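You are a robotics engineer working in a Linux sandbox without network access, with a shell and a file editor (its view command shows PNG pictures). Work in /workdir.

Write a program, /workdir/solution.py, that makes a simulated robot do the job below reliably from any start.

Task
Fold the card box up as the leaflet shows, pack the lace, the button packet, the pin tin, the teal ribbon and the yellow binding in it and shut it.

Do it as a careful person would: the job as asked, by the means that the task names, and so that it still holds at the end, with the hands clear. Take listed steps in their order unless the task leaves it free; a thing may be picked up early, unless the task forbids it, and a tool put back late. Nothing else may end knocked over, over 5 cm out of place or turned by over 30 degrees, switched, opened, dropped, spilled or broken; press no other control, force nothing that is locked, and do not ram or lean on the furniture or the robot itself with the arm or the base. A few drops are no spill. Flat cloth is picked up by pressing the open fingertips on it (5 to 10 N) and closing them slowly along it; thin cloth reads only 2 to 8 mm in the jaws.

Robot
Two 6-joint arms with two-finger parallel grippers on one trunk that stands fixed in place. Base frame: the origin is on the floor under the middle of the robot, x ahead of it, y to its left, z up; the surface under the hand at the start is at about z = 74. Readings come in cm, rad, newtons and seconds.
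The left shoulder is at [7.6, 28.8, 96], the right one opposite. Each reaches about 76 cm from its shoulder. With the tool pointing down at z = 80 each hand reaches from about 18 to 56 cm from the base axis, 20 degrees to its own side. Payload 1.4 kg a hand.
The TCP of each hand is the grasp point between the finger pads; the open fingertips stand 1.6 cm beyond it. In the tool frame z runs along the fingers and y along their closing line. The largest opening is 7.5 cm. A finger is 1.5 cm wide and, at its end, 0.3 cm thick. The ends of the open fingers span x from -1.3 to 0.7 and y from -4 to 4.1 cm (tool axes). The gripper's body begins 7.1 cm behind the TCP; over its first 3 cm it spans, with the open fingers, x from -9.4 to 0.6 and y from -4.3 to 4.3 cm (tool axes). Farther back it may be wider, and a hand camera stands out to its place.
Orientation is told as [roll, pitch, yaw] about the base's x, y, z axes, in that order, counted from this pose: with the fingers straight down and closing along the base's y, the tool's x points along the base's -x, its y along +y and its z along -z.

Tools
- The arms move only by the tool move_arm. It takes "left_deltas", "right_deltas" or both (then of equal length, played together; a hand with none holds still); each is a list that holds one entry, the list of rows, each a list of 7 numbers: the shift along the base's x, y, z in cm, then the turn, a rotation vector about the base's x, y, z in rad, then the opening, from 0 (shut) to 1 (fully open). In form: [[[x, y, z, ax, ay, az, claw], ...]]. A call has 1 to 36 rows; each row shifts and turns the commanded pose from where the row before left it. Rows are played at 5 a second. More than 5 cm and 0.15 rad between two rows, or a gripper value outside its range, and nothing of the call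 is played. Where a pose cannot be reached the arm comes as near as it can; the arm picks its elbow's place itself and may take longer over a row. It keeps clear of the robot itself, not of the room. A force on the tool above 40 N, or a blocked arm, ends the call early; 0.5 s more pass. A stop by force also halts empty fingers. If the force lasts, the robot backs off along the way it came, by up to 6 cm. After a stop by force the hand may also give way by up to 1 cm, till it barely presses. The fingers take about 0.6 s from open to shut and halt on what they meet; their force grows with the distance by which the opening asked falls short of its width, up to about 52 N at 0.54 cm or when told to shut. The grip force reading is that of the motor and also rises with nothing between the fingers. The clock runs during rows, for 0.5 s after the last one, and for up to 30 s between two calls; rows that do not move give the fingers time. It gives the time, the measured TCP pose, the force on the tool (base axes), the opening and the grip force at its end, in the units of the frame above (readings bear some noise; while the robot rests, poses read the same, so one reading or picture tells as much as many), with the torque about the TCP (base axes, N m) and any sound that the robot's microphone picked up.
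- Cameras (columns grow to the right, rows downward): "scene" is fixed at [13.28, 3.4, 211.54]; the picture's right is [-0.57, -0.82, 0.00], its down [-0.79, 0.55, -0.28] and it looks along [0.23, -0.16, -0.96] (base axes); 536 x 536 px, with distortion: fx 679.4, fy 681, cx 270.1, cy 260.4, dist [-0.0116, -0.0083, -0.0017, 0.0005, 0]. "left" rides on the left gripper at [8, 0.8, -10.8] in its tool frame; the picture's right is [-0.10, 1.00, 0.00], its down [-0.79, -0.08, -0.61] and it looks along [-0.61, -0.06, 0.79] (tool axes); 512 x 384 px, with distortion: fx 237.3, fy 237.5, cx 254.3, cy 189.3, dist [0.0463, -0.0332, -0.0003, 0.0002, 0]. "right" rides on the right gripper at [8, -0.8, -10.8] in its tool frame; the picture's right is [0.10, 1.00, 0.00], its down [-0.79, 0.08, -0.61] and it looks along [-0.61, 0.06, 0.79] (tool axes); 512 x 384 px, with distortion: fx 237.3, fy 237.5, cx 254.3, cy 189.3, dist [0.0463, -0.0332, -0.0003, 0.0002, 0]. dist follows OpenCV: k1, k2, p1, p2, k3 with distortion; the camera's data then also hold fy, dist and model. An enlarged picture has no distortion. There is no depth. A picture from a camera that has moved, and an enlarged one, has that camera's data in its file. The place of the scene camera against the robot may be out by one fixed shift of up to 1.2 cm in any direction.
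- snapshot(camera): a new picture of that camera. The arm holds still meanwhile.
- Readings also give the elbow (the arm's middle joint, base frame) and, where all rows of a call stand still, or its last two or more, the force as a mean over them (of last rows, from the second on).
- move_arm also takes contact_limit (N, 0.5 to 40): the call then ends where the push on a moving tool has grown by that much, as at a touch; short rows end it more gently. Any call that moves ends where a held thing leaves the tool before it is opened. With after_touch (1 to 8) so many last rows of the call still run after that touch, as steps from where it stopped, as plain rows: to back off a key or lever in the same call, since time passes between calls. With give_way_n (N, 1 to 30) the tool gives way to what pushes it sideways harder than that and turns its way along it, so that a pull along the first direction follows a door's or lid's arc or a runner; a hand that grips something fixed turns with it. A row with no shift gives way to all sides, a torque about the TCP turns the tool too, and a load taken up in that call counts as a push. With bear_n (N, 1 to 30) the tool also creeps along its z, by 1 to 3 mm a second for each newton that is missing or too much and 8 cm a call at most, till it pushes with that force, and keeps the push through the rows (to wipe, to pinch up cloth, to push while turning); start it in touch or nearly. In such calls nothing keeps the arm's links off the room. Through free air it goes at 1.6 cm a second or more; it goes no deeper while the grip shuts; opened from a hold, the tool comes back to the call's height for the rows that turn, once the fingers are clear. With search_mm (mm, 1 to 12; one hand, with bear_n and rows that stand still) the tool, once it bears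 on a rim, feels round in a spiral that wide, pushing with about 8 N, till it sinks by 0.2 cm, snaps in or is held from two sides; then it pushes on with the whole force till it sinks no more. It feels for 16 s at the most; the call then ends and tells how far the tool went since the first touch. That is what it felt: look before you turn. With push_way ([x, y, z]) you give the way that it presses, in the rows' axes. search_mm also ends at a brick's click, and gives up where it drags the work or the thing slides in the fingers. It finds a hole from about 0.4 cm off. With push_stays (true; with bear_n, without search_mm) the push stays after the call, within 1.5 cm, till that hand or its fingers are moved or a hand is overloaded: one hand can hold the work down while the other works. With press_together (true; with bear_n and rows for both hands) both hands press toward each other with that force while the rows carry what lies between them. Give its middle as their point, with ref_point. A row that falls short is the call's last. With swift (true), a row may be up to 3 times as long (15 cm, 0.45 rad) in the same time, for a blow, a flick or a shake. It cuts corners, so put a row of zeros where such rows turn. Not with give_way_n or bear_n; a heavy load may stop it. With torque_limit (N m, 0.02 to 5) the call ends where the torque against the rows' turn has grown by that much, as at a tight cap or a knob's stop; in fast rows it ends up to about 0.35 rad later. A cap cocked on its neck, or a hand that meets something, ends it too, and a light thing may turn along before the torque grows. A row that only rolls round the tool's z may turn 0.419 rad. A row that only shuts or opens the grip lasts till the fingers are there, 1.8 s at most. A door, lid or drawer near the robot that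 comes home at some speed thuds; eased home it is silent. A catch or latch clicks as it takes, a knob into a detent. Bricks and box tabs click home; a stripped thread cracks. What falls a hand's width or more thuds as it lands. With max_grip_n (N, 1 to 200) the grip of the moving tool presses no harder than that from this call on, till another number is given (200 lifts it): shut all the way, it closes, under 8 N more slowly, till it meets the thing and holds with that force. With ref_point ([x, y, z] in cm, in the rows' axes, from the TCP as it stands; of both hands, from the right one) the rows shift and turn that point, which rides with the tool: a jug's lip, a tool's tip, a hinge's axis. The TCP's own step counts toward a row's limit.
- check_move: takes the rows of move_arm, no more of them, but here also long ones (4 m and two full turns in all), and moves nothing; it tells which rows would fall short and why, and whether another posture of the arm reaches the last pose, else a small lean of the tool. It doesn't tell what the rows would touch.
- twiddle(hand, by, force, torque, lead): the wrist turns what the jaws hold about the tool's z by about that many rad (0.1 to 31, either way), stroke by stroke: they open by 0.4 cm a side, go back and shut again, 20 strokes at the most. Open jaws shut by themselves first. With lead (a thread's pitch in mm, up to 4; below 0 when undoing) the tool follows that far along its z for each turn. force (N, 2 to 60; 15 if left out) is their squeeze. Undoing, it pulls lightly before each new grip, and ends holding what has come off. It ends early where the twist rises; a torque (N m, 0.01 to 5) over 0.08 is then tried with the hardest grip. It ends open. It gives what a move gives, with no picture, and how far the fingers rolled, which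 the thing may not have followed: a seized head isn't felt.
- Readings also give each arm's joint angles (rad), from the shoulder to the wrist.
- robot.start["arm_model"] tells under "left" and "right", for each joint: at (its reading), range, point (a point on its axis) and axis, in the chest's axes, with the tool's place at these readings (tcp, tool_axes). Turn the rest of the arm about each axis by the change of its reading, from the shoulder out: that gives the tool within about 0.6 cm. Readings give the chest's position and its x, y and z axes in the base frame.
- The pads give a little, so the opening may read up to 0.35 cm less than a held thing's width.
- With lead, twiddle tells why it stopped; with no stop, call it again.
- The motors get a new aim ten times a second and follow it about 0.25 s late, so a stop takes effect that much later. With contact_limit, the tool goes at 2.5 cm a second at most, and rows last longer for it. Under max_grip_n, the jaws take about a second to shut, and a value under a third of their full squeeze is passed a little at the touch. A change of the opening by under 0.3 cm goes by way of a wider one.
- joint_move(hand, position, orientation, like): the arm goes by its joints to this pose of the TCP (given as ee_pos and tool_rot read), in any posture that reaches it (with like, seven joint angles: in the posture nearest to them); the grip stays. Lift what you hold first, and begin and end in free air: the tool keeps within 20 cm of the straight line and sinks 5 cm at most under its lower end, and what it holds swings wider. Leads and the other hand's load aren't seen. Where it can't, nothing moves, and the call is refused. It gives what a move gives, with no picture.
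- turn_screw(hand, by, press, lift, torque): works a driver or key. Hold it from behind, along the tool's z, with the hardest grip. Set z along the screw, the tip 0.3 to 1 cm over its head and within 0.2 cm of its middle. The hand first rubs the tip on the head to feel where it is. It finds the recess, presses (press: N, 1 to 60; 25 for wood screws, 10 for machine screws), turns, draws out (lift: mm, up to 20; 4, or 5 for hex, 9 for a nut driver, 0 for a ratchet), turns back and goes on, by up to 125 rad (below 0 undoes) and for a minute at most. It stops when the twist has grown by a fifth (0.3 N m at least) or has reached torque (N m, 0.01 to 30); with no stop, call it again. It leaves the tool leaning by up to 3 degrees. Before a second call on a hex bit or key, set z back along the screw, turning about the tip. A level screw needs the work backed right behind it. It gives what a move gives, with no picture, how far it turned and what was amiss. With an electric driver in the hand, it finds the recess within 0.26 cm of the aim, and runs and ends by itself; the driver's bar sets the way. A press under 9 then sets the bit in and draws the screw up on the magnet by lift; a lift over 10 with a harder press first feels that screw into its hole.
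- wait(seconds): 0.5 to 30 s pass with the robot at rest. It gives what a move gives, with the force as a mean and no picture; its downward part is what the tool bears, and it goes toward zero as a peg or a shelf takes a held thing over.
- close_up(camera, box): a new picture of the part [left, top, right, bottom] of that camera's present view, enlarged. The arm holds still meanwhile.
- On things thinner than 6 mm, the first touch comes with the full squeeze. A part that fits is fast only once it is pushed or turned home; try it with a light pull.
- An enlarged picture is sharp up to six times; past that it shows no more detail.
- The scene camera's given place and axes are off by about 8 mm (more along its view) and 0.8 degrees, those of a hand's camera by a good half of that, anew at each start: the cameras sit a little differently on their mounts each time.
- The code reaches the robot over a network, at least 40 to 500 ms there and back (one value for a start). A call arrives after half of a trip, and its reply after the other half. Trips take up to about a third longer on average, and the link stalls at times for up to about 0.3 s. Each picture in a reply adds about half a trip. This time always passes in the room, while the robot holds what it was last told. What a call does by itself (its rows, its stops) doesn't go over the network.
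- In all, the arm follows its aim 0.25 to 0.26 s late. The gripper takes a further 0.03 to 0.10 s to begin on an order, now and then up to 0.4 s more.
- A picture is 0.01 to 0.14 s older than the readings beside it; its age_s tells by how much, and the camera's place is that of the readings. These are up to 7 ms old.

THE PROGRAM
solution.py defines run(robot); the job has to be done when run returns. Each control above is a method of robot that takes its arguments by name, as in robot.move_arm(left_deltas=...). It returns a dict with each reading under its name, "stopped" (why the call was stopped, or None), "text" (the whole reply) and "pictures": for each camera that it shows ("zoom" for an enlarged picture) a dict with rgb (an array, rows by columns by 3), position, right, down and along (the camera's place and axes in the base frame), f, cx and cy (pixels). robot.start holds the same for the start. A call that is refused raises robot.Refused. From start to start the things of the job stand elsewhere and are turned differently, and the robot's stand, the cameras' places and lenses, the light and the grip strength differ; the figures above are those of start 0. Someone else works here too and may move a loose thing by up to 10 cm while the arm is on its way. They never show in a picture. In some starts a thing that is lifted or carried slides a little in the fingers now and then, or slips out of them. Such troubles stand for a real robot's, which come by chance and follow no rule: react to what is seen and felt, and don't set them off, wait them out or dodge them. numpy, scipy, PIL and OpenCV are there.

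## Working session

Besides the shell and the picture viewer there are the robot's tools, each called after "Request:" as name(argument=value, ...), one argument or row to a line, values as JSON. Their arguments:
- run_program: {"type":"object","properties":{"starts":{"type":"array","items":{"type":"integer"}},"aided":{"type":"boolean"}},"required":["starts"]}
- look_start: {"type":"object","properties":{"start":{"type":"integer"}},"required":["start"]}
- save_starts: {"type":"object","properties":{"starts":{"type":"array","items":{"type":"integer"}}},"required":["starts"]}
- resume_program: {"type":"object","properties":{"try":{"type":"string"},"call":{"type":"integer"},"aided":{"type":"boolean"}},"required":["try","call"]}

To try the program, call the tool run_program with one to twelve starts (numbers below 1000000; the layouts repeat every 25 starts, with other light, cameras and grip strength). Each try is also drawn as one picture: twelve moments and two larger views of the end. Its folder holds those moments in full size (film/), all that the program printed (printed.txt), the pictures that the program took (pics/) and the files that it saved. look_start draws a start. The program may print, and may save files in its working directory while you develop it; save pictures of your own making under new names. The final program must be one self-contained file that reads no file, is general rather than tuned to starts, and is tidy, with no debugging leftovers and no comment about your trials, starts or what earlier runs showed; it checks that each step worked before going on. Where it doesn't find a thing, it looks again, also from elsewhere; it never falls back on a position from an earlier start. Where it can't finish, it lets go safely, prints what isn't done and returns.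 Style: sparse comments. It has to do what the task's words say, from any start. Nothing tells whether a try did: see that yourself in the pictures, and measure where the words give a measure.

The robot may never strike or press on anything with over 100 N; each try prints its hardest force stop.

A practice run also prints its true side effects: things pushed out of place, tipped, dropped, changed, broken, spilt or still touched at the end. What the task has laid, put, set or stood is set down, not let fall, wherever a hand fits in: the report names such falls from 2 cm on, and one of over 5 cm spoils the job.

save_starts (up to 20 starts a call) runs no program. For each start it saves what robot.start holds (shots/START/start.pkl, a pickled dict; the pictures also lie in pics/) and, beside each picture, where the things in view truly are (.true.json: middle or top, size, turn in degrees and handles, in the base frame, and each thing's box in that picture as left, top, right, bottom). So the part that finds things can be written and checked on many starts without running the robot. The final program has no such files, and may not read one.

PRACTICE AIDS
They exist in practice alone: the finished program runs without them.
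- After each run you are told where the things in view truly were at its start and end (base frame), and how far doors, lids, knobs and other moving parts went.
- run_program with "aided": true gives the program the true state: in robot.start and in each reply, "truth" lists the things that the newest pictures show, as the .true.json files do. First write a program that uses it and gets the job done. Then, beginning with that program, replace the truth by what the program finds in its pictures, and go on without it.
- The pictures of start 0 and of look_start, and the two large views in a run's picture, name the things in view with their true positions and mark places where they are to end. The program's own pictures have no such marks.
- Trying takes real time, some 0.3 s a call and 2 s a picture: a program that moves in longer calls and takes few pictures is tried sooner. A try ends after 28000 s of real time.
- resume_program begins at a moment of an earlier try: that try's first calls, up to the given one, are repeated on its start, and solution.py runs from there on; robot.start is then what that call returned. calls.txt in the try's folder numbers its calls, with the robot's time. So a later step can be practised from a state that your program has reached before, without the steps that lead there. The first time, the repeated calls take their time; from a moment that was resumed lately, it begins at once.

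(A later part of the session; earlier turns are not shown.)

```bash
cd /workdir; ls; wc -l src/*.py; cat src/f_pack.py
```

```text
__pycache__
dev
pics
runs
shots
solution.py
src
start0
   405 src/a_arm.py
   108 src/b_box.py
   342 src/c_see.py
   150 src/c_work.py
   440 src/d_fold.py
   166 src/e_lid.py
   203 src/f_pack.py
   135 src/g_job.py
    96 src/z_dev.py
  2045 total


SLOTS = {'lace': (-3.5, -2.8), 'button packet': (4.3, -3.3), 'pin tin': (0.1, 5.1), 'teal ribbon': (-5.2, 3.15), 'yellow binding': (5.2, 2.4)}


def packed(item, box):
    u, v, _ = box.local(item.points()).T
    return np.abs(u).max() < 8.6 and -7.0 < v.min() and v.max() < 8.7


class Packer(Hands):
    """Moves the items: out of the way, within reach, or into the box."""

    def pinch(self, p, side, lean, w=0.0):
        """The hand with its pads round this point of the table."""
        R = attitude(side, side, lean)
        return Pose(vec(*(p - finger_section(R, 0.7).mean(0))[:2], p[2] + 0.2 - (R @ lowest(R))[2]), R, w)

    def slot(self, name, lean):
        return self.pinch(self.box.at(*SLOTS[name], THICK), self.box.yaw + 180, lean)

    def room(self, pose, name):
        points = np.vstack([hand_points(pose), pose.at((8.1, 0, -11.9)) - 2 * Z])
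        return min([self.box.clearance(points)] + [item.distance(points) for item in self.place.items.values() if item.name != name])

    def grasp(self, item, leans, packing=False):
        """The best way to take the item: arm, camera side, lean, the width between the pads and the opening."""
        options = []
        for arm, lean in itertools.product(self.rig.arms, leans):
            home, reach = bearing(arm.foot - item.p), arm.slack(self.slot(item.name, lean).shifted(8 * Z)) if packing else 9
            turns = np.arange(-90, 91, 22.5) + home - item.yaw if item.round else (0, 180) if item.size[0] > 6.5 else (0, 90, 180, 270)
            for t, spare in itertools.product(turns, (2.4, 1.2)):
                width = item.size[int(t % 180 == 0)]
                pose = self.pinch(item.p, item.yaw + t, lean, min(OPEN, width + spare))
                slack = min(arm.slack(pose), arm.slack(pose.shifted(5 * Z)), reach - 1)
                if slack > 1:
                    merit = min(slack, 3) + 4 * min(self.room(pose, item.name), 0.8) + spare - lean / 8 - width - abs(wrap(item.yaw + t - home)) / 90
                    options.append((merit - max(0, arm.sign * item.p[1]) / 5, arm, item.yaw + t, lean, width, pose.w))
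        return max(options, key=lambda o: o[0])[1:] if options else None

    def sight(self, arm, item, over):
        """Looks at the item from the pose over it; None if it isn't there."""
        self.rig.travel(arm, over, self.height(arm.pose.p, over.p, 5))
        view = self.place.eyes.view(arm.name)
        found = find_item([view], item.name, norm(PLAN - item.p, axis=2) < 14)
        seen(self.place, found, view, item)
        if found:
            self.place.items[item.name] = found
        return found

    def height(self, a, b, margin):
        """How high the fingertips must go to pass over the box between these points."""
        corners, line = self.box.corners(), np.linspace(a, b, 15)
        near = norm(corners[:, None, :2] - line[:, :2], axis=2).min(1) < 10 + margin
        return max([TABLE + 2.3, *corners[near, 2]]) + margin / 2

    def pick(self, item, leans, packing=False):
        """Takes the item and lifts it a little; gives the arm and the lean."""
        rig = self.rig
        for _ in range(3):
            if not (grasp := self.grasp(item, leans, packing)):
                return None
            arm, side, lean, width, w = grasp
            before, item = item, self.sight(arm, item, self.pinch(item.p, side, lean, OPEN).shifted(6.5 * Z))
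            if item is None:
                return None
            swing = 0 if item.round else wrap(item.yaw - before.yaw, 180)
            pose = self.pinch(item.p + THICK * Z * (self.box.clearance(item.p, above=0) < 0.3), side + swing, lean, w)
            if norm(item.p - before.p) < 2 and abs(swing) < 20 and arm.slack(pose) > 0.3:
                rig.go(arm, pose.shifted(3 * Z), step=2.5, snap=True)
                rig.settle(arm, pose.shifted(3 * Z), 1)
                low = rig.touch(arm, pose.shifted(-0.2 * Z), lowest(pose.R), 1.4)
                trace(arm, lowest(pose.R), 'low')
                if low.p[2] < pose.p[2] + 0.8:
                    pose = pose.shifted((low.p[2] + 0.15 - pose.p[2]) * Z)
                    rig.go(arm, pose)
                    rig.squeeze(arm, 18)
                    log('  picked', item.name, '%.2f of %.1f, level %.2f' % (arm.width, width, low.at(lowest(pose.R))[2] - TABLE))
                    if abs(arm.width - width + 0.1) < 0.55 and rig.go(arm, pose.shifted(1.5 * Z).opened(0), step=1.0):
                        return arm, lean
                    rig.go(arm, pose, snap=True, hold=2)
                rig.let_up(arm, 5)
                return None

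    def over_slot(self, arm, name, pose):
        """Sees the box and the held item in one picture, and gives the pose that truly puts the item in its slot."""
        view, box, here = self.place.eyes.view(arm.name), self.box, arm.pose
        lowered = view.changed(pose=view.pose.shifted((pose.p[2] - here.p[2] - THICK) * Z))
        item = fit_item([lowered], Item(name, box.at(*SLOTS[name]) + here.p - pose.p, box.yaw))
        found = fit_box([view], box, fixed=PANELS)
        shift = (here.p - pose.p + found.at(*SLOTS[name]) - item.p) * (1, 1, 0)
        log('  over slot: box', (found.origin - box.origin)[:2] @ box.R[:2, :2], '%.1f' % (found.yaw - box.yaw), 'item', (item.p - box.at(*SLOTS[name]) - here.p + pose.p)[:2] @ box.R[:2, :2], 'shift', shift @ box.R)
        hovered(self.place, view, lowered, found, item)
        return pose.shifted(shift * (norm(shift) < 2.5))

    def put(self, arm, pose, name=None):
        """Carries the held item to the pose, or, if it is named, to its slot there, and sets it down."""
        rig, width, tip = self.rig, arm.width, lowest(pose.R)
        height = self.height(arm.pose.p, pose.p, 2)
        if gap(arm.bulk(pose), rig.other(arm).bulk(rig.other(arm).pose)) < 8:
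            rig.park(rig.other(arm))
        way = rig.route(arm, pose.shifted((5.8 if name else 2.4) * Z), height, 2.5)
        if way and rig.go(arm, *way, step=2.8, swing=0.1) and arm.width > width - 0.7:
            if name:
                pose = self.over_slot(arm, name, pose)
                rig.go(arm, pose.shifted(5.8 * Z))
            for u, v in ((0, 0), (0.7, 0), (-0.7, 0), (0, 0.7), (0, -0.7), (0, 0)):  # it may come down on a neighbour's rim
                aim = pose.shifted(self.box.R @ (u, v, 0))
                rig.go(arm, Pose(vec(*arm.pose.p[:2], aim.p[2] + 2.4), aim.R), aim.shifted(2.4 * Z))
                rig.settle(arm, aim.shifted(2.4 * Z), 1)
                low = rig.touch(arm, aim, tip, 1.4)
                trace(arm, tip, 'put')
                if low.p[2] < pose.p[2] + 0.7:
                    break
            rig.go(arm, low)
        elif arm.width > width - 0.7:
            log('  stopped', way is None, arm.width)
            here = arm.pose.opened(0)
            rig.go(arm, rig.touch(arm, here.shifted((TABLE + 0.2 - here.at(lowest(here.R))[2]) * Z), lowest(here.R), 1.4))
        else:
            log('  lost')
        rig.send(arm, [arm.sent.opened(max(1.0, arm.width + 0.85))], snap=True, hold=2)
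        rig.let_up(arm, 6)

    def free_spot(self, arm, item, lean):
        """The hand's pose at the nearest free place for the item that the work does not need."""
        place, options = self.place, []
        views = [place.eyes.view('scene'), *place.views[1:]]
        bare = sum(cv2.blur(view.plan(view.table * view.free), (15, 15)) for view in views)
        bare = bare / np.maximum(0.5, sum(cv2.blur(view.plan(view.free), (15, 15)) for view in views))
        for p in PLAN[::4, ::4][(within((max(place.edge + 7, 28), -56), (56, 54)) & (bare > 0.8))[::4, ::4]]:
            there = Item(item.name, p, bearing(arm.foot - p))
            if all(norm(other.p - p) > 9.5 for other in place.items.values() if other.name != item.name) and not in_the_way(there, place, 1.5):
                pose = self.pinch(p, there.yaw, lean)
                ease = min(arm.slack(pose), arm.slack(self.pinch(p, there.yaw, 15)), 4)
                if ease > 1.5:
                    options.append((3 * ease - norm(p - item.p), pose))
        if not options:
            raise Trouble('no free place for the ' + item.name)
        return max(options, key=lambda o: o[0])[1]

    def draw_near(self, item):
        """Presses two fingertips on an item that lies too far off to be gripped, and draws it toward the arm."""
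        rig, arm = self.rig, min(self.rig.arms, key=lambda arm: norm(arm.foot - item.p))
        home = bearing(arm.foot - item.p)
        for lean in range(10, 51, 5):
            R = attitude(home, home, lean)
            if arm.slack(Pose.placing(lowest(R), item.p + 1.5 * Z, R)) > 1:
                break
        if item := self.sight(arm, item, Pose.placing(lowest(R), item.p + 7 * Z + 4 * heading(home), R, OPEN)):
            pose = Pose.placing(lowest(R), item.p + Item.HEIGHT * Z + 0.7 * heading(home), R, 2.0)
            others = [other.p for other in self.place.items.values() if other.name != item.name]
            pulls = [d * heading(home + a) for d in (5, 9, 13) for a in (-40, -20, 0, 20, 40)]

            def merit(pull):
                line = np.linspace(item.p, item.p + pull, 5)[1:]
                room = min([self.box.clearance(line, above=0) - 5] + [norm(line - p, axis=1).min() - 7.5 for p in others])
                return 5 * min(room, 0.5) - max(44, norm((item.p + pull - arm.foot)[:2])) - norm(pull) / 10
            pull = max(pulls, key=merit)
            rig.go(arm, pose.shifted(2.5 * Z), snap=True)
            pose = rig.touch(arm, pose, lowest(R))
            rig.send(arm, [arm.pushing(pose.shifted(t * pull), lowest(R), 1.5 * t * unit(pull) - 4 * Z) for t in np.linspace(0, 1, 6)], step=1.0, swing=0.06)
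            rig.let_up(arm, 5)
            self.place.items[item.name] = Item(item.name, item.p + pull, item.yaw)

    def set_aside(self, name):
        item, leans = self.place.items[name], (15, 25, 35, 45)
        if not (grasp := self.grasp(item, leans)):
            return self.draw_near(item)
        pose = self.free_spot(grasp[0], item, grasp[2])
        if held := self.pick(item, leans[leans.index(grasp[2]):][:1]):
            arm = held[0]
            self.put(arm, pose if arm is grasp[0] else self.pinch(self.place.items[name].p, bearing(arm.pose.R[:, 0]), held[1]))

    def move(self, _):
        (self.drag if max(self.box.angle[wall] for wall in SIDES) > 55 else self.slide)(home_of(self.place))

    def pack(self, name):
        item, leans = self.place.items[name], (15, 22, 30)
        if not self.grasp(item, leans, True):
            return self.set_aside(name)
        if held := self.pick(item, leans, True):
            self.put(held[0], self.slot(name, held[1]), name)


LID_HOME = Box((39, -9), 11)


def home_of(place):
    """Where the box is best worked on; flat, its near wall either overhangs the table's edge or lies well on the table."""
    if place.tabs >= 2:
        return LID_HOME
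    if min(place.box.angle[wall] for wall in SIDES) > 55:
        return Box((38, -8), 0)
    return Box((min(38, place.edge + 11.5) if place.edge > 24.5 else max(38.5, place.edge + 16.3), -8), 0)


def in_the_way(item, place, margin=0.0):
    """Whether the item lies where the blank slides or the fingers work."""
    box, points, goal = place.box, item.points(), home_of(place)
    way = [Box(box.origin + t * (goal.origin - box.origin), box.yaw + t * (goal.yaw - box.yaw)) for t in (0.2, 0.4, 0.6, 0.8)]
    return (min(b.clearance(points, above=0) for b in (goal, LID_HOME)) < 5 + margin or
            min(b.clearance(points, above=0) for b in way) < 0.7 + margin or box.clearance(points, above=0) < 3 * margin - 0.1)
```

```bash
cd /workdir; cat src/g_job.py src/z_dev.py dev/cfg.py; ls dev
```

```text
EARS = ('far back ear', 'near back ear', 'near front ear', 'far front ear')


def let_go(rig):
    """Opens whatever grips the card, and lifts hands that are still down."""
    for arm in sorted(rig.arms, key=lambda arm: arm.holding):
        if arm.sent.w < 0.1 < arm.width:
            rig.send(arm, [arm.order(arm.pose.opened(arm.width + 2))], snap=True, hold=2)
    for arm in 2 * sorted(rig.arms, key=lambda arm: arm.holding):
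        low = TABLE + 7 - arm.pose.at(finger_points(arm.width))[:, 2].min()
        if arm.holding or low > 1 or norm(arm.sent.p - arm.reading.p) > 1.5:
            rig.let_up(arm, max(2, low))


def prepare(place):
    """Finds everything, clears the working area, slides the blank into it, and calibrates the arms there."""
    rig, slides, waiting = place.rig, 0, list(place.rig.arms)
    place.find_blank(True)
    place.find_items(SLOTS)
    if any(in_the_way(item, place) for item in place.items.values()):
        for arm in rig.arms:
            x, y = min(42, place.box.origin[0]), place.box.origin[1] + 6 - 10 * arm.sign
            place.calibrate(arm, [(x, y, camera, 0, 15, False) for camera in (65, -65)])
        place.pictures()
        place.find_items(SLOTS)
    mark('found', place)
    for _ in range(24):
        goal, crowding = home_of(place), [name for name, item in place.items.items() if in_the_way(item, place)]
        try:
            if crowding:
                Packer(place).set_aside(crowding[0])
                place.look()
                mark('cleared ' + crowding[0], place)
            elif max(norm(place.box.origin - goal.origin) / 1.2, abs(place.box.yaw) / 3.5) > (1 if slides < 4 else 2.2):
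                slides += 1
                Hands(place).slide(goal)
                place.box = goal
                place.find_blank()
                mark('slid', place)
            elif waiting:
                arm, slides = waiting[0], 4
                stances = (((2, -4), 0, 0, 0, True), ((-2, 4), 85, 0, 12, False), ((5, 0), -85, 0, 15, True),
                           ((0, 12 - 14 * arm.sign), -45, -80, 35, False), ((4, 9 - 12 * arm.sign), 30, 70, 25, True))
                if place.calibrate(arm, [(*place.box.at(*spot)[:2], *rest) for spot, *rest in stances]):
                    waiting.remove(arm)
            else:
                place.look()
                return mark('calibrated', place)
        except Trouble as trouble:
            log('TROUBLE', trouble)
            let_go(rig)
            place.find_blank(True)
        place.find_items(SLOTS)
    raise Trouble('the blank cannot be brought into place')


def next_step(place, tries):
    """The first step that is not yet done: its method, its subject, the angles it should leave, and other panels it may move."""
    box, a, tray, lid = place.box, place.box.angle, Tray(place), Lid(place)
    locked = place.tabs >= 2 and a['front'] > 75
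    if not locked:
        for wall in SIDES if a['near wall'] > 15 > a['far wall'] else SIDES[::-1]:
            ears = [ear for ear in EARS if ear[0] == wall[0]]
            if a[wall] < 55 and max(a[ear] for ear in ears) < 50:
                return tray.wall, wall, {wall: 84}, ears
        for wall in SIDES:
            if a[wall] < ((86, 80, 74, -99) if a['front'] > 28 else (70, 62, -99, -99))[tries['stand_wall', wall]] and a['inner'] < 50:
                return tray.stand_wall, wall, {wall: 85}, []
        for ear in EARS:
            if a[ear] < 68:
                return tray.fold_ear, ear, {ear: 84}, []
        if a['front'] < 28:
            return tray.raise_front, 'front', {'front': 45}, []
        return tray.roll_front, 'front', {'front': 52, 'inner': 100}, []
    if a['back'] + a['lid'] > 173:
        return None
    if a['back'] < 22 and max(a[name] for name in LID_FLAPS) < 36:
        for ear in EARS[:2]:
            if a[ear] < (85, 78, -99)[tries['fold_ear', ear]]:
                return tray.fold_ear, ear, {ear: 88}, []
        return lid.raise_back, 'back', {'back': 37, 'lid': 4}, []
    if a['back'] + a['lid'] < 140:
        for name, least, rest in (('near wing', 72, 84), ('far wing', 72, 84), ('flap', 36, 55)):
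            if a[name] < least:
                return lid.fold_flap if name == 'flap' else lid.fold_wing, name, {name: rest}, []
        place.find_items(SLOTS)
        for name in SLOTS:
            if name not in place.items:
                raise Trouble('the %s is not found' % name)
            if not packed(place.items[name], box):
                return Packer(place).pack, name, {}, []
    return lid.shut, 'lid', {'back': 88, 'lid': 92, 'flap': 87, 'near wing': 88, 'far wing': 88}, []


def work(place):
    counts, stuck = collections.defaultdict(collections.Counter), False
    while step := next_step(place, tries := counts[sum(a > 28 for a in place.box.angle.values())]):
        method, subject, expected, loose = step
        box, goal = place.box, home_of(place)
        off = max(norm(box.origin - goal.origin) / 2.5, abs(box.yaw - goal.yaw) / 5.5)
        if off > (0.3 if stuck else 1) and box.angle['lid'] < 70 and tries['move', 'box'] < 4:
            method, subject, expected, loose = Packer(place).move, 'box', {}, []
        key, stuck = (method.__name__, subject), False
        place.retries = tries[key]
        tries[key] += 1
        if tries[key] > (7 if subject in SLOTS else DEV.get('tries', 4)) and subject != 'box':
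            raise Trouble('%s %s does not succeed' % key)
        DEV['watch'] = [*expected, *loose]
        try:
            if felt := method(subject):
                box.angle.update(felt)
                expected = {}
            if subject == 'box':
                place.box = Box(goal.origin, goal.yaw, box.angle)
        except Trouble as trouble:
            log('TROUBLE', trouble)
            expected, loose, stuck = {}, [*expected, *loose], True
        let_go(place.rig)
        place.look(expected, loose)
        mark('%s %s' % key, place)


def run(robot):
    place = start_place(robot)
    try:
        if not DEV.get('base'):
            prepare(place)
        work(place)
        log('DONE')
    except Trouble as trouble:
        log('GIVEN UP', trouble)
        let_go(place.rig)
        print('Not done:', trouble)


np.set_printoptions(precision=2, suppress=True, linewidth=220)
def log(*a):
    with open('log.txt', 'a') as f:
        print(*a, file=f)
TRUE={'left side':'near wall','right side':'far wall','left front ear':'near front ear','right front ear':'far front ear','left back ear':'near back ear','right back ear':'far back ear','front wall':'front','wall top':'top','inner wall':'inner','back wall':'back','lid':'lid','left lid wing':'near wing','right lid wing':'far wing','lid flap':'flap'}
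ABBR={'near wall':'nW','far wall':'fW','near front ear':'nF','far front ear':'fF','near back ear':'nB','far back ear':'fB','front':'F','top':'T','inner':'I','back':'B','lid':'L','near wing':'nw','far wing':'fw','flap':'fl'}
DEV={'rig':None,'true':None,'watch':[], 'seen':set()}
def truth_in(r):
    b=DEV['true']; DEV['seen']=set(); DEV.setdefault('fresh',set())
    for t in r.get('truth',[]):
        if t['name']=='card box':
            if b is None: b=DEV['true']=Box([0,0,74],0)
            b.origin=vec(t['centre'][0],t['centre'][1],74); b.yaw=t['yaw']; DEV['tilt']=(t.get('tilt'),t['centre'][2])
    T={t['name']:t for t in r.get('truth',[])}
    for k,v in TRUE.items():
        if 'card box '+k in T and b is not None:
            DEV.setdefault('raw',{})[v]=T['card box '+k]['now']; DEV['seen'].add(v)
    if b is not None:
        b.angle.update(DEV.get('raw',{})); b.angle['inner']=DEV.get('raw',{}).get('inner',0)+DEV.get('raw',{}).get('top',0); b.angle['top']=0
        if 'top' not in DEV['seen']: DEV['seen'].discard('inner')
    DEV.setdefault('things',{}).update({k:v for k,v in T.items() if not k.startswith('card')})
def tstate(names=None):
    b=DEV['true']
    if b is None: return ''
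    return '(%.1f %.1f %.0f%s) '%(*b.origin[:2],b.yaw,' tilt%s'%(DEV['tilt'],) if DEV['tilt'][0] else '')+' '.join('%s%.0f%s'%(ABBR[n],b.angle[n],'' if n in DEV['seen']|DEV['fresh'] else '?') for n in ABBR if (n in names if names else abs(b.angle[n])>1))+(' T%.0f'%DEV['raw'].get('top',0) if names and 'inner' in names and 'raw' in DEV else '')
def trace(arm,point,tag='  .'):
    b=DEV['true']
    if b is not None and DEV.get('verbose',1): log(tag,arm.name[0],'tip',b.local(arm.pose.at(point)),'F',arm.felt(np.asarray(point,float))@b.R,'w%.2f lag%.2f %.1f'%(arm.width,np.abs(arm.lag()).max(),norm(arm.sent.p-arm.reading.p)),tstate(DEV['watch']))
_note=Rig.note
def note2(self,reply):
    if 'pictures' not in reply or not reply['pictures']: DEV['fresh']=set()
    truth_in(reply); DEV['fresh']|=DEV['seen']; DEV['calls']=DEV.get('calls',0)+1
    notes=[l for l in reply['text'].split('\n') if not l.startswith(('clock','left_','right_','chest')) and 'allow a turn' not in l and 'stops so far' not in l and 'picture' not in l and 'times; it has' not in l and l not in ('taken','')]
    if notes: log('NOTE',[n[:170] for n in notes])
    return _note(self,reply)
Rig.note=note2
import pickle,glob,time,os,copy
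def describe(b,names=None): return '(%.1f %.1f %.0f) '%(*b.origin[:2],b.yaw)+' '.join('%s%.0f'%(ABBR[n],b.angle[n]) for n in ABBR if abs(b.angle[n])>2.5)
def mark(tag,place):
    n=DEV.get('calls',0)+DEV.get('base',0); rig=place.rig; b=DEV['true']; e=place.eyes
    log('== %s | call %d t%.0f cpu%.0f'%(tag,n,rig.reply['clock'],time.process_time()),tstate() if b else describe(place.box))
    st={'arms':[(vars(a.sent),a.error) for a in rig.arms],'true':b and vars(b),'reply':{k:v for k,v in rig.reply.items() if k!='pictures'},'things':DEV.get('things'),
        'box':vars(place.box),'items':{k:(i.p,i.yaw) for k,i in place.items.items()},'edge':place.edge,'tabs':place.tabs,'mounts':e.mounts,'colour':e.colour,
        'overview':e.overview if not os.path.exists('overview.pkl') else None,'model':rig.robot.start['arm_model']}
    if st['overview'] is not None: pickle.dump(st['overview'],open('overview.pkl','wb')); st['overview']=None
    pickle.dump(st,open('state%d.pkl'%n,'wb'))
    if DEV.get('until') and tag.startswith(DEV['until']):
        DEV['times']=DEV.get('times',1)-1
        if DEV['times']<=0: raise Trouble('dev halt')
def start_place(robot):
    run=DEV.get('run')
    if run:
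        d=glob.glob('/workdir/runs/%s'%run)[0]; S=pickle.load(open('%s/state%d.pkl'%(d,DEV['base']),'rb'))
        for k,v in S['reply'].items(): robot.start.setdefault(k,v)
        robot.start['arm_model']=S['model']; robot.start['pictures']={'scene':pickle.load(open(d+'/overview.pkl','rb'))}
    place=Workplace(robot); rig=DEV['rig']=place.rig; DEV['place']=place; truth_in(robot.start)
    if run:
        for a,(s,e) in zip(rig.arms,S['arms']): a.sent=Pose(**s); a.error=e
        if S['true']: DEV['true']=Box([0,0,74],0); vars(DEV['true']).update(S['true']); DEV['tilt']=(0,0)
        DEV['things']=S['things']; vars(place.box).update(S['box']); place.items={k:Item(k,*v) for k,v in S['items'].items()}
        place.edge,place.tabs,place.eyes.mounts,place.eyes.colour=S['edge'],S['tabs'],S['mounts'],S['colour']
        place.look(DEV.get('preset')); mark('resumed',place)
    return place
def looked(place,views,box,loose):
    b=DEV['true']; m=misfit(views,box); k=DEV['looks']=DEV.get('looks',0)+1
    if not DEV.get('dry'):
        pickle.dump({'views':[dict(source=v.source,pose=vars(v.pose),free=np.packbits(v.free>0),sum=v.checksum,colour=place.eyes.colour[v.source[0]]) for v in views],
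                     'guess':vars(place.box),'loose':loose,'box':vars(box),'true':b and copy.deepcopy(vars(b)),'fresh':set(DEV['fresh']),'things':copy.deepcopy(DEV.get('things'))},open('look%d.pkl'%k,'wb'))
    if b is None: log('   look%d mis %.2f'%(k,m),describe(box)); return box
    off={n:box.angle[n]-b.angle[n] for n in ABBR if n in DEV['fresh'] and abs(box.angle[n]-b.angle[n])>4.5}
    log('   look%d mis %.2f off %s %.1f'%(k,m,(box.origin-b.origin)[:2],box.yaw-b.yaw),' '.join('%s%+.0f'%(ABBR[n],d) for n,d in off.items()))
    if DEV.get('truth'):
        for n in off:
            if abs(off[n])>8: box.angle[n]=b.angle[n]
    return box
def seen(place,item,view=None,guess=None):
    if view is not None:
        k=DEV['sights']=DEV.get('sights',0)+1
        pickle.dump({'views':[dict(source=v.source,pose=vars(v.pose),free=np.packbits(v.free>0),sum=v.checksum,colour=place.eyes.colour[v.source[0]]) for v in [view]],
                     'guess':vars(guess),'item':item and vars(item),'box':vars(place.box),'true':DEV['true'] and copy.deepcopy(vars(DEV['true'])),'things':copy.deepcopy(DEV.get('things'))},open('sight%d.pkl'%k,'wb'))
    b=DEV['true']; t=item and DEV.get('things',{}).get(item.name)
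    if t and b: log('   seen',item.name,place.box.local(item.p)[:2]-b.local(vec(*t['centre']))[:2],'' if item.round else '%.0f'%wrap(item.yaw-t['yaw'],180))
    elif not item: log('   not seen')
def hovered(place,view,lowered,found,item):
    img=np.clip(view.rgb*(0.6+0.4*view.free[...,None]),0,255).astype('u1')[...,::-1].copy()
    for o,(R,t) in zip(OUTLINES,found.frames().values()):
        P=o@R.T+t
        if ((P-view.pose.p)@view.pose.R[:,2]).min()>1: cv2.polylines(img,[np.round(view.project(P)*16).astype('i4')],True,(255,255,0),1,cv2.LINE_AA,4)
    cv2.polylines(img,[np.round(lowered.project(item.points(heights=[1.8]))*16).astype('i4')],True,(255,0,255),1,cv2.LINE_AA,4)
    k=DEV['hovers']=DEV.get('hovers',0)+1; cv2.imwrite('hover%d.png'%k,img)
_develop=Eyes.develop
def develop2(self,name,picture):
    v=_develop(self,name,picture); v.checksum=int(picture['rgb'][::7,::7].sum()); return v
Eyes.develop=develop2
DEV.update(truth=False,tries=3,run='091_start12',base=500,preset={'front':52,'inner':100})
c1.py
cal1.py
cfg.py
coll.py
coll2.py
coll3.py
dry.py
e1.py
e2.py
e3.py
e4.py
e5.py
e6.py
e7.py
e8.py
e9.py
ed.py
ev.py
evl.py
evs.py
f1.py
f2.py
g1.py
g2.py
g3.py
g4.py
g5.py
g6.py
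g7.py
geo.py
h1.py
h2.py
ik.py
k1.py
last.sh
leaf.py
lock.py
logs.sh
mk.sh
off.py
old
peek.py
pinch.py
r1.py
r2.py
rect.py
see0.py
servo.py
sheet.py
slots.py
stiff.py
sum.sh
top.py
vl.py
w1.py
w2.py
w3.py
x_core.py
x_dev.py
```

```bash
cd /workdir; cat src/a_arm.py
```

```text
import collections
import copy
import itertools
import re

import cv2
import numpy as np
from scipy.spatial.transform import Rotation

X, Y, Z = np.eye(3)
DOWN = np.diag([-1.0, 1.0, -1.0])
OPEN = 7.5
JOINT_STIFFNESS = np.array([8000.0, 8000, 8000, 1000, 1000, 1000])  # N cm per rad
rad, deg, norm = np.radians, np.degrees, np.linalg.norm


class Trouble(Exception):
    pass


def vec(*a):
    return np.array(a, float)


def unit(v):
    return np.asarray(v, float) / norm(v)


def sin(a):
    return np.sin(rad(a))


def cos(a):
    return np.cos(rad(a))


def wrap(a, period=360):
    return (a + period / 2) % period - period / 2


def rot(v):
    return cv2.Rodrigues(np.asarray(v, float))[0]


def turn(axis, angle):
    return rot(np.asarray(axis, float) * rad(angle))


def rotvec(R):
    return Rotation.from_matrix(R).as_rotvec()


def heading(a):
    return cos(a) * X + sin(a) * Y


def bearing(v):
    return deg(np.arctan2(v[1], v[0]))


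def attitude(camera, toward=0.0, lean=0.0):
    """Fingers down, the camera on the side `camera`, the wrist then leaned over to the side `toward`."""
    return turn(np.cross(Z, heading(toward)), lean) @ turn(Z, camera - 180) @ DOWN


class Pose:
    """TCP place, tool axes and the opening in cm."""

    def __init__(self, p, R, w=0.0):
        self.p, self.R, self.w = np.asarray(p, float), R, w

    @classmethod
    def placing(cls, point, at, R, w=0.0):
        return cls(at - R @ point, R, w)

    def at(self, point):
        return self.p + np.asarray(point, float) @ self.R.T

    def shifted(self, d):
        return Pose(self.p + d, self.R, self.w)

    def opened(self, w):
        return Pose(self.p, self.R, w)

    def toward(self, other, t):
        return Pose(self.p + t * (other.p - self.p), rot(t * rotvec(other.R @ self.R.T)) @ self.R,
                    self.w + t * (other.w - self.w))


def finger_points(w, depths=(0.0, 1.5, 3.0)):
    """Corners of both fingers' cross sections at these distances from their ends, in the tool frame."""
    return np.array([(x, s * (w / 2 + y), 1.6 - d) for d in depths for s in (-1, 1)
                     for x in (0.6, -0.5 - d) for y in (0, 0.3 + 0.34 * d)])


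def finger_section(R, height, w=0.0):
    """The fingers' level cross section this high above their ends, as offsets from the TCP."""
    low, high = finger_points(w, [0]) @ R.T, finger_points(w, [1]) @ R.T
    return low + (high - low) * ((1.6 * R[2, 2] + height - low[:, 2]) / (high - low)[:, 2])[:, None]


def hand_bulk(pose):
    """Spheres round the hand: centres and radii."""
    y = pose.w / 2
    half = [(0, y, 0.5, 1), (-1.6, y, -3.1, 1.2), (-3.9, y, -3.7, 1), (-5, 2.4, -10.1, 1.7), (-8.3, 2.4, -7.3, 1.7), (-1.1, 2.6, -7.9, 1.7)]
    balls = np.array(half + [(x, -y, z, r) for x, y, z, r in half] +
                     [(-4.6, 0, -8, 3), (-8, 0, -10.2, 1.6), (-4.8, 0, -15, 2.7), (0.4, 0, -11.6, 1.6), (4, 0, -12, 1), (8.1, 0, -11.9, 1.8)])
    return pose.at(balls[:, :3]), balls[:, 3]


class Arm:
    def __init__(self, name, start):
        self.name, self.sign = name, 1.0 if name == 'right' else -1.0
        model, chest = start['arm_model'][name], np.array(start['chest position'])
        self.live = [0, 1, 3, 4, 5, 6]
        self.home, self.limits = np.array(model['at'])[self.live], np.array(model['range'])[self.live]
        self.points = np.array(model['point'])[self.live] + chest
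        self.axes = np.array([unit(model['axis'][i]) for i in self.live])
        self.tcp = np.array(model['tcp']) + chest
        self.tool = Rotation.from_matrix(np.array(model['tool_axes']).T).as_matrix()
        tcp, _, pts, _ = self.forward(np.zeros(6))
        self.foot = vec(*pts[0, :2], pts[1, 2])
        self.offset, self.upper = pts[1, 0] - pts[0, 0], pts[2, 2] - pts[1, 2]
        fore = pts[3] - pts[2]
        self.fore, self.crank = norm(fore[::2]), np.arctan2(-fore[0], fore[2])
        self.wrist = pts[4, 2] - pts[3, 2]
        self.hand = vec(tcp[0] - pts[5, 0], 0, abs(tcp[1] - pts[0, 1]))
        self.error = np.zeros(6)  # true joint angles less their readings
        self.holding = self.adrift = False
        self.read(start)
        self.sent = self.reading

    def read(self, reply):
        R = Rotation.from_euler('xyz', reply[self.name + '_tool_rot']).as_matrix() @ DOWN
        self.reading = Pose(reply[self.name + '_ee_pos'], R, reply[self.name + '_gripper_width'])
        self.q = self.inverse(self.reading)[0]
        self.width = self.reading.w

    def forward(self, q):
        R, t, pts, axes = np.eye(3), np.zeros(3), [], []
        for p, a, d in zip(self.points, self.axes, q - self.home):
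            pts.append(R @ p + t)
            axes.append(R @ a)
            S = rot(a * d)
            t, R = t + R @ (p - S @ p), R @ S
        return R @ self.tcp + t, R @ self.tool, np.array(pts), np.array(axes)

    def inverse(self, pose):
        """Joint angles for a pose, and how far (about cm) it is from the arm's limits."""
        z = pose.R[:, 2]
        w = pose.p - pose.R @ self.hand - self.foot
        azimuth = np.arctan2(w[1], w[0])
        out = vec(np.cos(azimuth), np.sin(azimuth), 0)
        pitch = np.arctan2(z @ out, z[2]) % (2 * np.pi)
        r, up = w @ out - self.offset - self.wrist * np.sin(pitch), w[2] - self.wrist * np.cos(pitch)
        d, a, b = np.hypot(r, up), self.upper, self.fore
        bend = np.arccos(np.clip((d * d - a * a - b * b) / (2 * a * b), -1, 1))
        q2, q3 = np.arctan2(r, up) - np.arctan2(b * np.sin(bend), a + b * np.cos(bend)), bend + self.crank
        x0 = np.cos(pitch) * out - np.sin(pitch) * Z
        swing = np.arccos(np.clip(self.sign * (z[1] * out[0] - z[0] * out[1]), -1, 1))
        roll = self.sign * np.arctan2(-x0 @ pose.R[:, 1], x0 @ pose.R[:, 0])
        q = vec(self.sign * azimuth, q2, q3, pitch - q2 - q3, swing, roll)
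        return q, min(a + b - d, self.margin(q))

    def margin(self, q):
        return 20 * np.minimum(q - self.limits[:, 0], self.limits[:, 1] - q).min()

    def body_room(self, pose):
        centres, radii = hand_bulk(pose)
        plate = norm(np.maximum(0, centres[:, ::2] - (15, 85)), axis=1)
        shoulder = np.hypot(norm(centres[:, :2] - self.foot[:2], axis=1) - 7.5, np.maximum(0, centres[:, 2] - 103))
        return 0.7 + (np.minimum(plate, shoulder) - radii).min()

    def slack(self, pose):
        """How far (about cm) the pose is from the arm's limits and from the robot's body."""
        q, slack = self.inverse(pose)
        return min(slack, self.margin(q - self.error), self.body_room(pose))

    def ease(self, step):
        """The slack of a step (pose, point, force), and of the order for it."""
        slack = self.slack(step[0])
        if slack > 0 and np.any(step[2]):
            order = self.pushing(*step)
            return min(slack, 0.5 + self.inverse(order)[1], self.body_room(order))
        return slack

    def posed(self, q, w):
        return Pose(*self.forward(q)[:2], w)

    @property
    def pose(self):
        return self.posed(self.q + self.error, self.width)

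    def give(self, pose, force, point):
        """How far the soft joints yield while this point of the tool exerts the force."""
        _, _, pts, axes = self.forward(self.inverse(pose)[0])
        return np.cross(axes, pose.at(point) - pts) @ force / JOINT_STIFFNESS

    def lag(self):
        return self.inverse(self.sent)[0] - self.q

    def felt(self, point):
        """The force that this point of the tool exerts, judged by the joints' lag."""
        p, R, pts, axes = self.forward(self.q)
        root = np.sqrt(JOINT_STIFFNESS)
        return np.linalg.lstsq(np.cross(axes, p + R @ point - pts) / root[:, None], self.lag() * root, rcond=None)[0]

    def order(self, pose, give=0.0):
        """The command that brings the hand to the pose; one too far ahead would count as a blocked arm."""
        q = self.inverse(pose)[0] - self.error
        if np.any(give):
            here, ahead = self.posed(q, 0), self.posed(q + give, 0)
            q = q + give / max(1, np.abs(give).max() / 0.3, norm(ahead.p - here.p) / 10.3,
                               norm(rotvec(ahead.R @ here.R.T)) / 0.37)
        return self.posed(q, pose.w)

    def step_to(self, order):
        row = [*(order.p - self.sent.p), *rotvec(order.R @ self.sent.R.T), np.clip(order.w / OPEN, 0, 1)]
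        self.sent = order
        return [float(a) for a in row]

    def pushing(self, pose, point, force):
        """The order that makes this point of the tool exert the force at the pose."""
        return self.order(pose, self.give(pose, force, point))

    def bulk(self, pose):
        """Spheres round the hand, wrist and forearm."""
        _, _, pts, axes = self.forward(self.inverse(pose)[0])
        centres, radii = hand_bulk(pose)
        out = axes[4] * np.sign(axes[4] @ (pts[4] - pts[3]))
        wrist = [pts[4] + 2.8 * out, pts[4], 0.7 * (pts[4] - 4 * out) + 0.3 * pts[3]]
        return np.vstack([centres, wrist, np.linspace(pts[3], pts[2], 5)]), np.r_[radii, 3.6, 2.7, 3.7, 5.2, 3.9, 3.5, 4.2, 6]

    def shapes(self, eye):
        """Point sets whose hulls cover the arm in a picture taken from the eye."""
        pose, joints = self.pose, self.forward(self.q)[2]
        centres, radii = self.bulk(pose)
        ball = np.array([unit(p) for p in itertools.product((-1, 0, 1), repeat=3) if any(p)])
        fingers = pose.at(np.vstack([finger_points(pose.w + 0.2, (-0.2, 3, 6.8)), finger_points(pose.w - 0.3, (0, 8.7))]))
        shapes = [fingers[side * (fingers - pose.p) @ pose.R[:, 1] > -0.2] for side in (-1, 1)]
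        shapes.append(pose.at(list(itertools.product((-9.6, 0.8), (-4.6, 4.6), (-6.9, -12)))))
        if norm(eye - centres[17]) > 5:
            links = ((centres[17], 2, centres[15], 2), (pose.at((-4.6, 0, -10)), 5, joints[4], 6), (joints[4], 6, joints[3], 6),
                     (joints[3], 5.5, joints[2], 6.5), (joints[2], 6.5, joints[1], 6.5), (joints[1], 7.5, self.foot - 10 * Z, 7.5))
            shapes += [np.vstack([a + r * ball, b + s * ball]) for a, r, b, s in links]
        return shapes

    def sweep(self, steps):
        """The bulk at each step (pose, point, force), both where the hand is and where it is told to be."""
        bulks = [self.bulk(p) for pose, point, force in steps for p in (pose, self.order(pose), self.pushing(pose, point, force))]
        return np.vstack([b[0] for b in bulks]), np.concatenate([b[1] for b in bulks])


def gap(a, b):
    return (norm(a[0][:, None] - b[0], axis=2) - a[1][:, None] - b[1]).min()


class Rig:
    def __init__(self, robot):
        self.robot, self.reply, self.safe, self.clicks = robot, robot.start, 83.0, 0
        self.left, self.right = self.arms = Arm('left', robot.start), Arm('right', robot.start)

    def other(self, arm):
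        return self.left if arm is self.right else self.right

    def note(self, reply):
        self.clicks += sum(line.count('click') for line in reply['text'].splitlines() if line.startswith('heard'))
        if 'left_ee_pos' in reply:
            self.reply = reply
            for arm in self.arms:
                arm.read(reply)
        return reply

    def play(self, paths, step=2.0, swing=0.12, hold=0, snap=False, **options):
        """Plays straight lines through each arm's orders; False if the robot stopped or fell short."""
        rows, last = [], [arm.sent for arm in paths]
        for goals in zip(*paths.values()):
            n = max(1, *(int(np.ceil(max(norm(b.p - a.p) / step, norm(rotvec(b.R @ a.R.T)) / swing))) for a, b in zip(last, goals)))
            rows += [[a.opened(b.w if snap else a.w).toward(b, (k + 1) / n) for a, b in zip(last, goals)] for k in range(n)]
            last = goals
        rows += [last] * hold
        for i in range(0, len(rows), 36):
            deltas = {arm.name + '_deltas': [[arm.step_to(row[k]) for row in rows[i:i + 36]]] for k, arm in enumerate(paths)}
            reply = self.note(self.robot.move_arm(**deltas, **options))
            if reply['stopped']:
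                for arm in self.arms:
                    arm.sent, arm.adrift = arm.reading.opened(arm.sent.w), True
                return False
            if short := re.search(r'as far as the arm can: row (\d+)', reply['text']):
                for arm, order in zip(paths, rows[i + int(short[1]) - 1]):
                    arm.sent, arm.adrift = order, True
                return False
        return True

    def find_aim(self, arm):
        """A call that ended early leaves the robot's aim unknown; in free air, a move to where the hand stands sets it."""
        if arm.adrift and not arm.holding:
            here, read = arm.reading.opened(arm.sent.w), {key: list(map(float, self.reply[arm.name + '_' + key])) for key in ('ee_pos', 'tool_rot', 'joint angles')}
            log('adrift', arm.name, arm.sent.p - here.p, deg(arm.lag()))
            try:
                self.note(self.robot.joint_move(hand=arm.name, position=read['ee_pos'], orientation=read['tool_rot'], like=read['joint angles']))
            except self.robot.Refused as e:
                log('refused', e)
            arm.sent, arm.adrift = here, False

    def send(self, arm, orders, **options):
        return self.play({arm: orders}, **options)

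    def go(self, arm, *poses, **options):
        return self.send(arm, [arm.order(p) for p in poses], **options)

    def route(self, arm, goal, height, margin=1.5):
        """Poses that lead to the goal at the height or above and round the other arm, or None."""
        def above(pose):
            for lean in (0, 8, 16, 24, 0):
                high = Pose(pose.p, turn(np.cross(Z, heading(bearing(arm.foot - pose.p))), lean) @ pose.R, pose.w)
                high = high.shifted(Z * max(0, height - high.at(finger_points(pose.w))[:, 2].min()))
                if high.p[2] < pose.p[2] + 2 or arm.slack(high) > 1:
                    break
            return high

        def leg(a, b):
            return [above(arm.posed(q, goal.w)) for q in np.linspace(a, b, int(np.abs(b - a).max() / 0.15) + 2)[1:]]
        other = self.other(arm)
        taken = other.bulk(other.pose), other.bulk(other.sent)
        here = arm.pose.opened(arm.sent.w)

        def room(pose):
            bulk = arm.bulk(pose)
            return min(gap(bulk, taken[0]), gap(bulk, taken[1]), arm.slack(pose) + 1)
        need = min(margin, room(here) - 0.2, room(goal) - 0.2)
        qa, qb = arm.inverse(above(here))[0], arm.inverse(above(goal))[0]
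        random = np.random.default_rng(0)
        for spread in np.linspace(0, 1, 120):
            via = qa + (qb - qa) * (0.5 + random.choice((-0.5, 0.5), 6) * (spread > 0) * random.random(6) ** 0.5)
            via += spread * random.normal((-0.2, 0, 0, 0, 0, 0), (0.3, 0.3, 0.3, 0.3, 0.2, 0.5))
            way = leg(qa, via) + leg(via, qb)
            if all(room(pose) > need for pose in way[:-1]):
                return [above(here), *way, goal]

    def travel(self, arm, goal, height, room=5.0):
        """Brings the hand to the goal; the other arm makes way unless it holds something."""
        other = self.other(arm)
        if not other.holding and gap(arm.bulk(goal), other.bulk(other.pose)) < room:
            self.park(other)
        for attempt in range(3):
            if arm.adrift:
                self.let_up(arm, 1)
            way = self.route(arm, goal, height, 2.5 + attempt) or self.route(arm, goal, height, 1.2)
            if (way is None or attempt) and not other.holding:
                self.park(other)
                way = self.route(arm, goal, height, 2.5)
            if way and self.go(arm, *way, step=4.5, swing=0.14, snap=True):
                return
        raise Trouble('the %s hand cannot get where it is needed' % arm.name)

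    def park(self, arm):
        goal = Pose(vec(27, -34 * arm.sign, max(94, self.safe + 2)), attitude(180 + 10 * arm.sign), arm.sent.w)
        if way := self.route(arm, goal, self.safe, 2.5) or self.route(arm, goal, self.safe, 1.0):
            self.go(arm, *way, step=4.5, swing=0.14)

    def squeeze(self, arm, force):
        self.send(arm, [arm.sent.opened(0)], max_grip_n=force)
        self.send(arm, [arm.sent], hold=1)

    def settle(self, arm, pose, rounds=2):
        """Takes up the joints' friction, so that the hand truly stands at the pose."""
        for _ in range(rounds):
            if norm(arm.pose.p - pose.p) < 0.15:
                break
            self.send(arm, [arm.order(pose, 0.8 * arm.lag())])

    def touch(self, arm, pose, point, depth=1.8):
        """Lowers the hand until it bears lightly on what lies under the point; gives the pose there."""
        self.go(arm, pose.shifted(0.5 * Z), step=1.0)
        for down in np.arange(0.3, depth, 0.45):
            before = arm.pose.at(point)[2]
            self.go(arm, pose.shifted(-down * Z), step=0.4)
            if before - arm.pose.at(point)[2] < 0.15:
                break
        return arm.pose.opened(pose.w)

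    def bear(self, arm, pose, point, force, **options):
        return self.send(arm, [arm.pushing(pose, point, force)], step=0.8, swing=0.05, **options)

    def let_up(self, arm, by=3.0):
        if arm.adrift:
            by = max(by, min(5, self.safe - arm.pose.p[2]))
        here, arm.holding = arm.pose.opened(arm.sent.w), False
        self.go(arm, here.shifted(0.5 * Z), here.shifted(by * Z), step=2.0, swing=0.08)
        self.find_aim(arm)

    def follow(self, arm, steps, gain=0.5, limit=25):
        """Leads the hand through (pose, point, expected force), making up for what it falls behind.
        False if it is stopped, or has to push harder than the limit."""
        extra = np.zeros(6)
        for pose, point, force in steps:
            give = arm.give(pose, force, point)
            if not self.send(arm, [arm.order(pose, give + extra)], step=1.0, swing=0.06):
                return False
            trace(arm, point)
            if norm(arm.felt(point)) > limit:
                return False
            extra += gain * (arm.lag() - give - extra)
        return True
```

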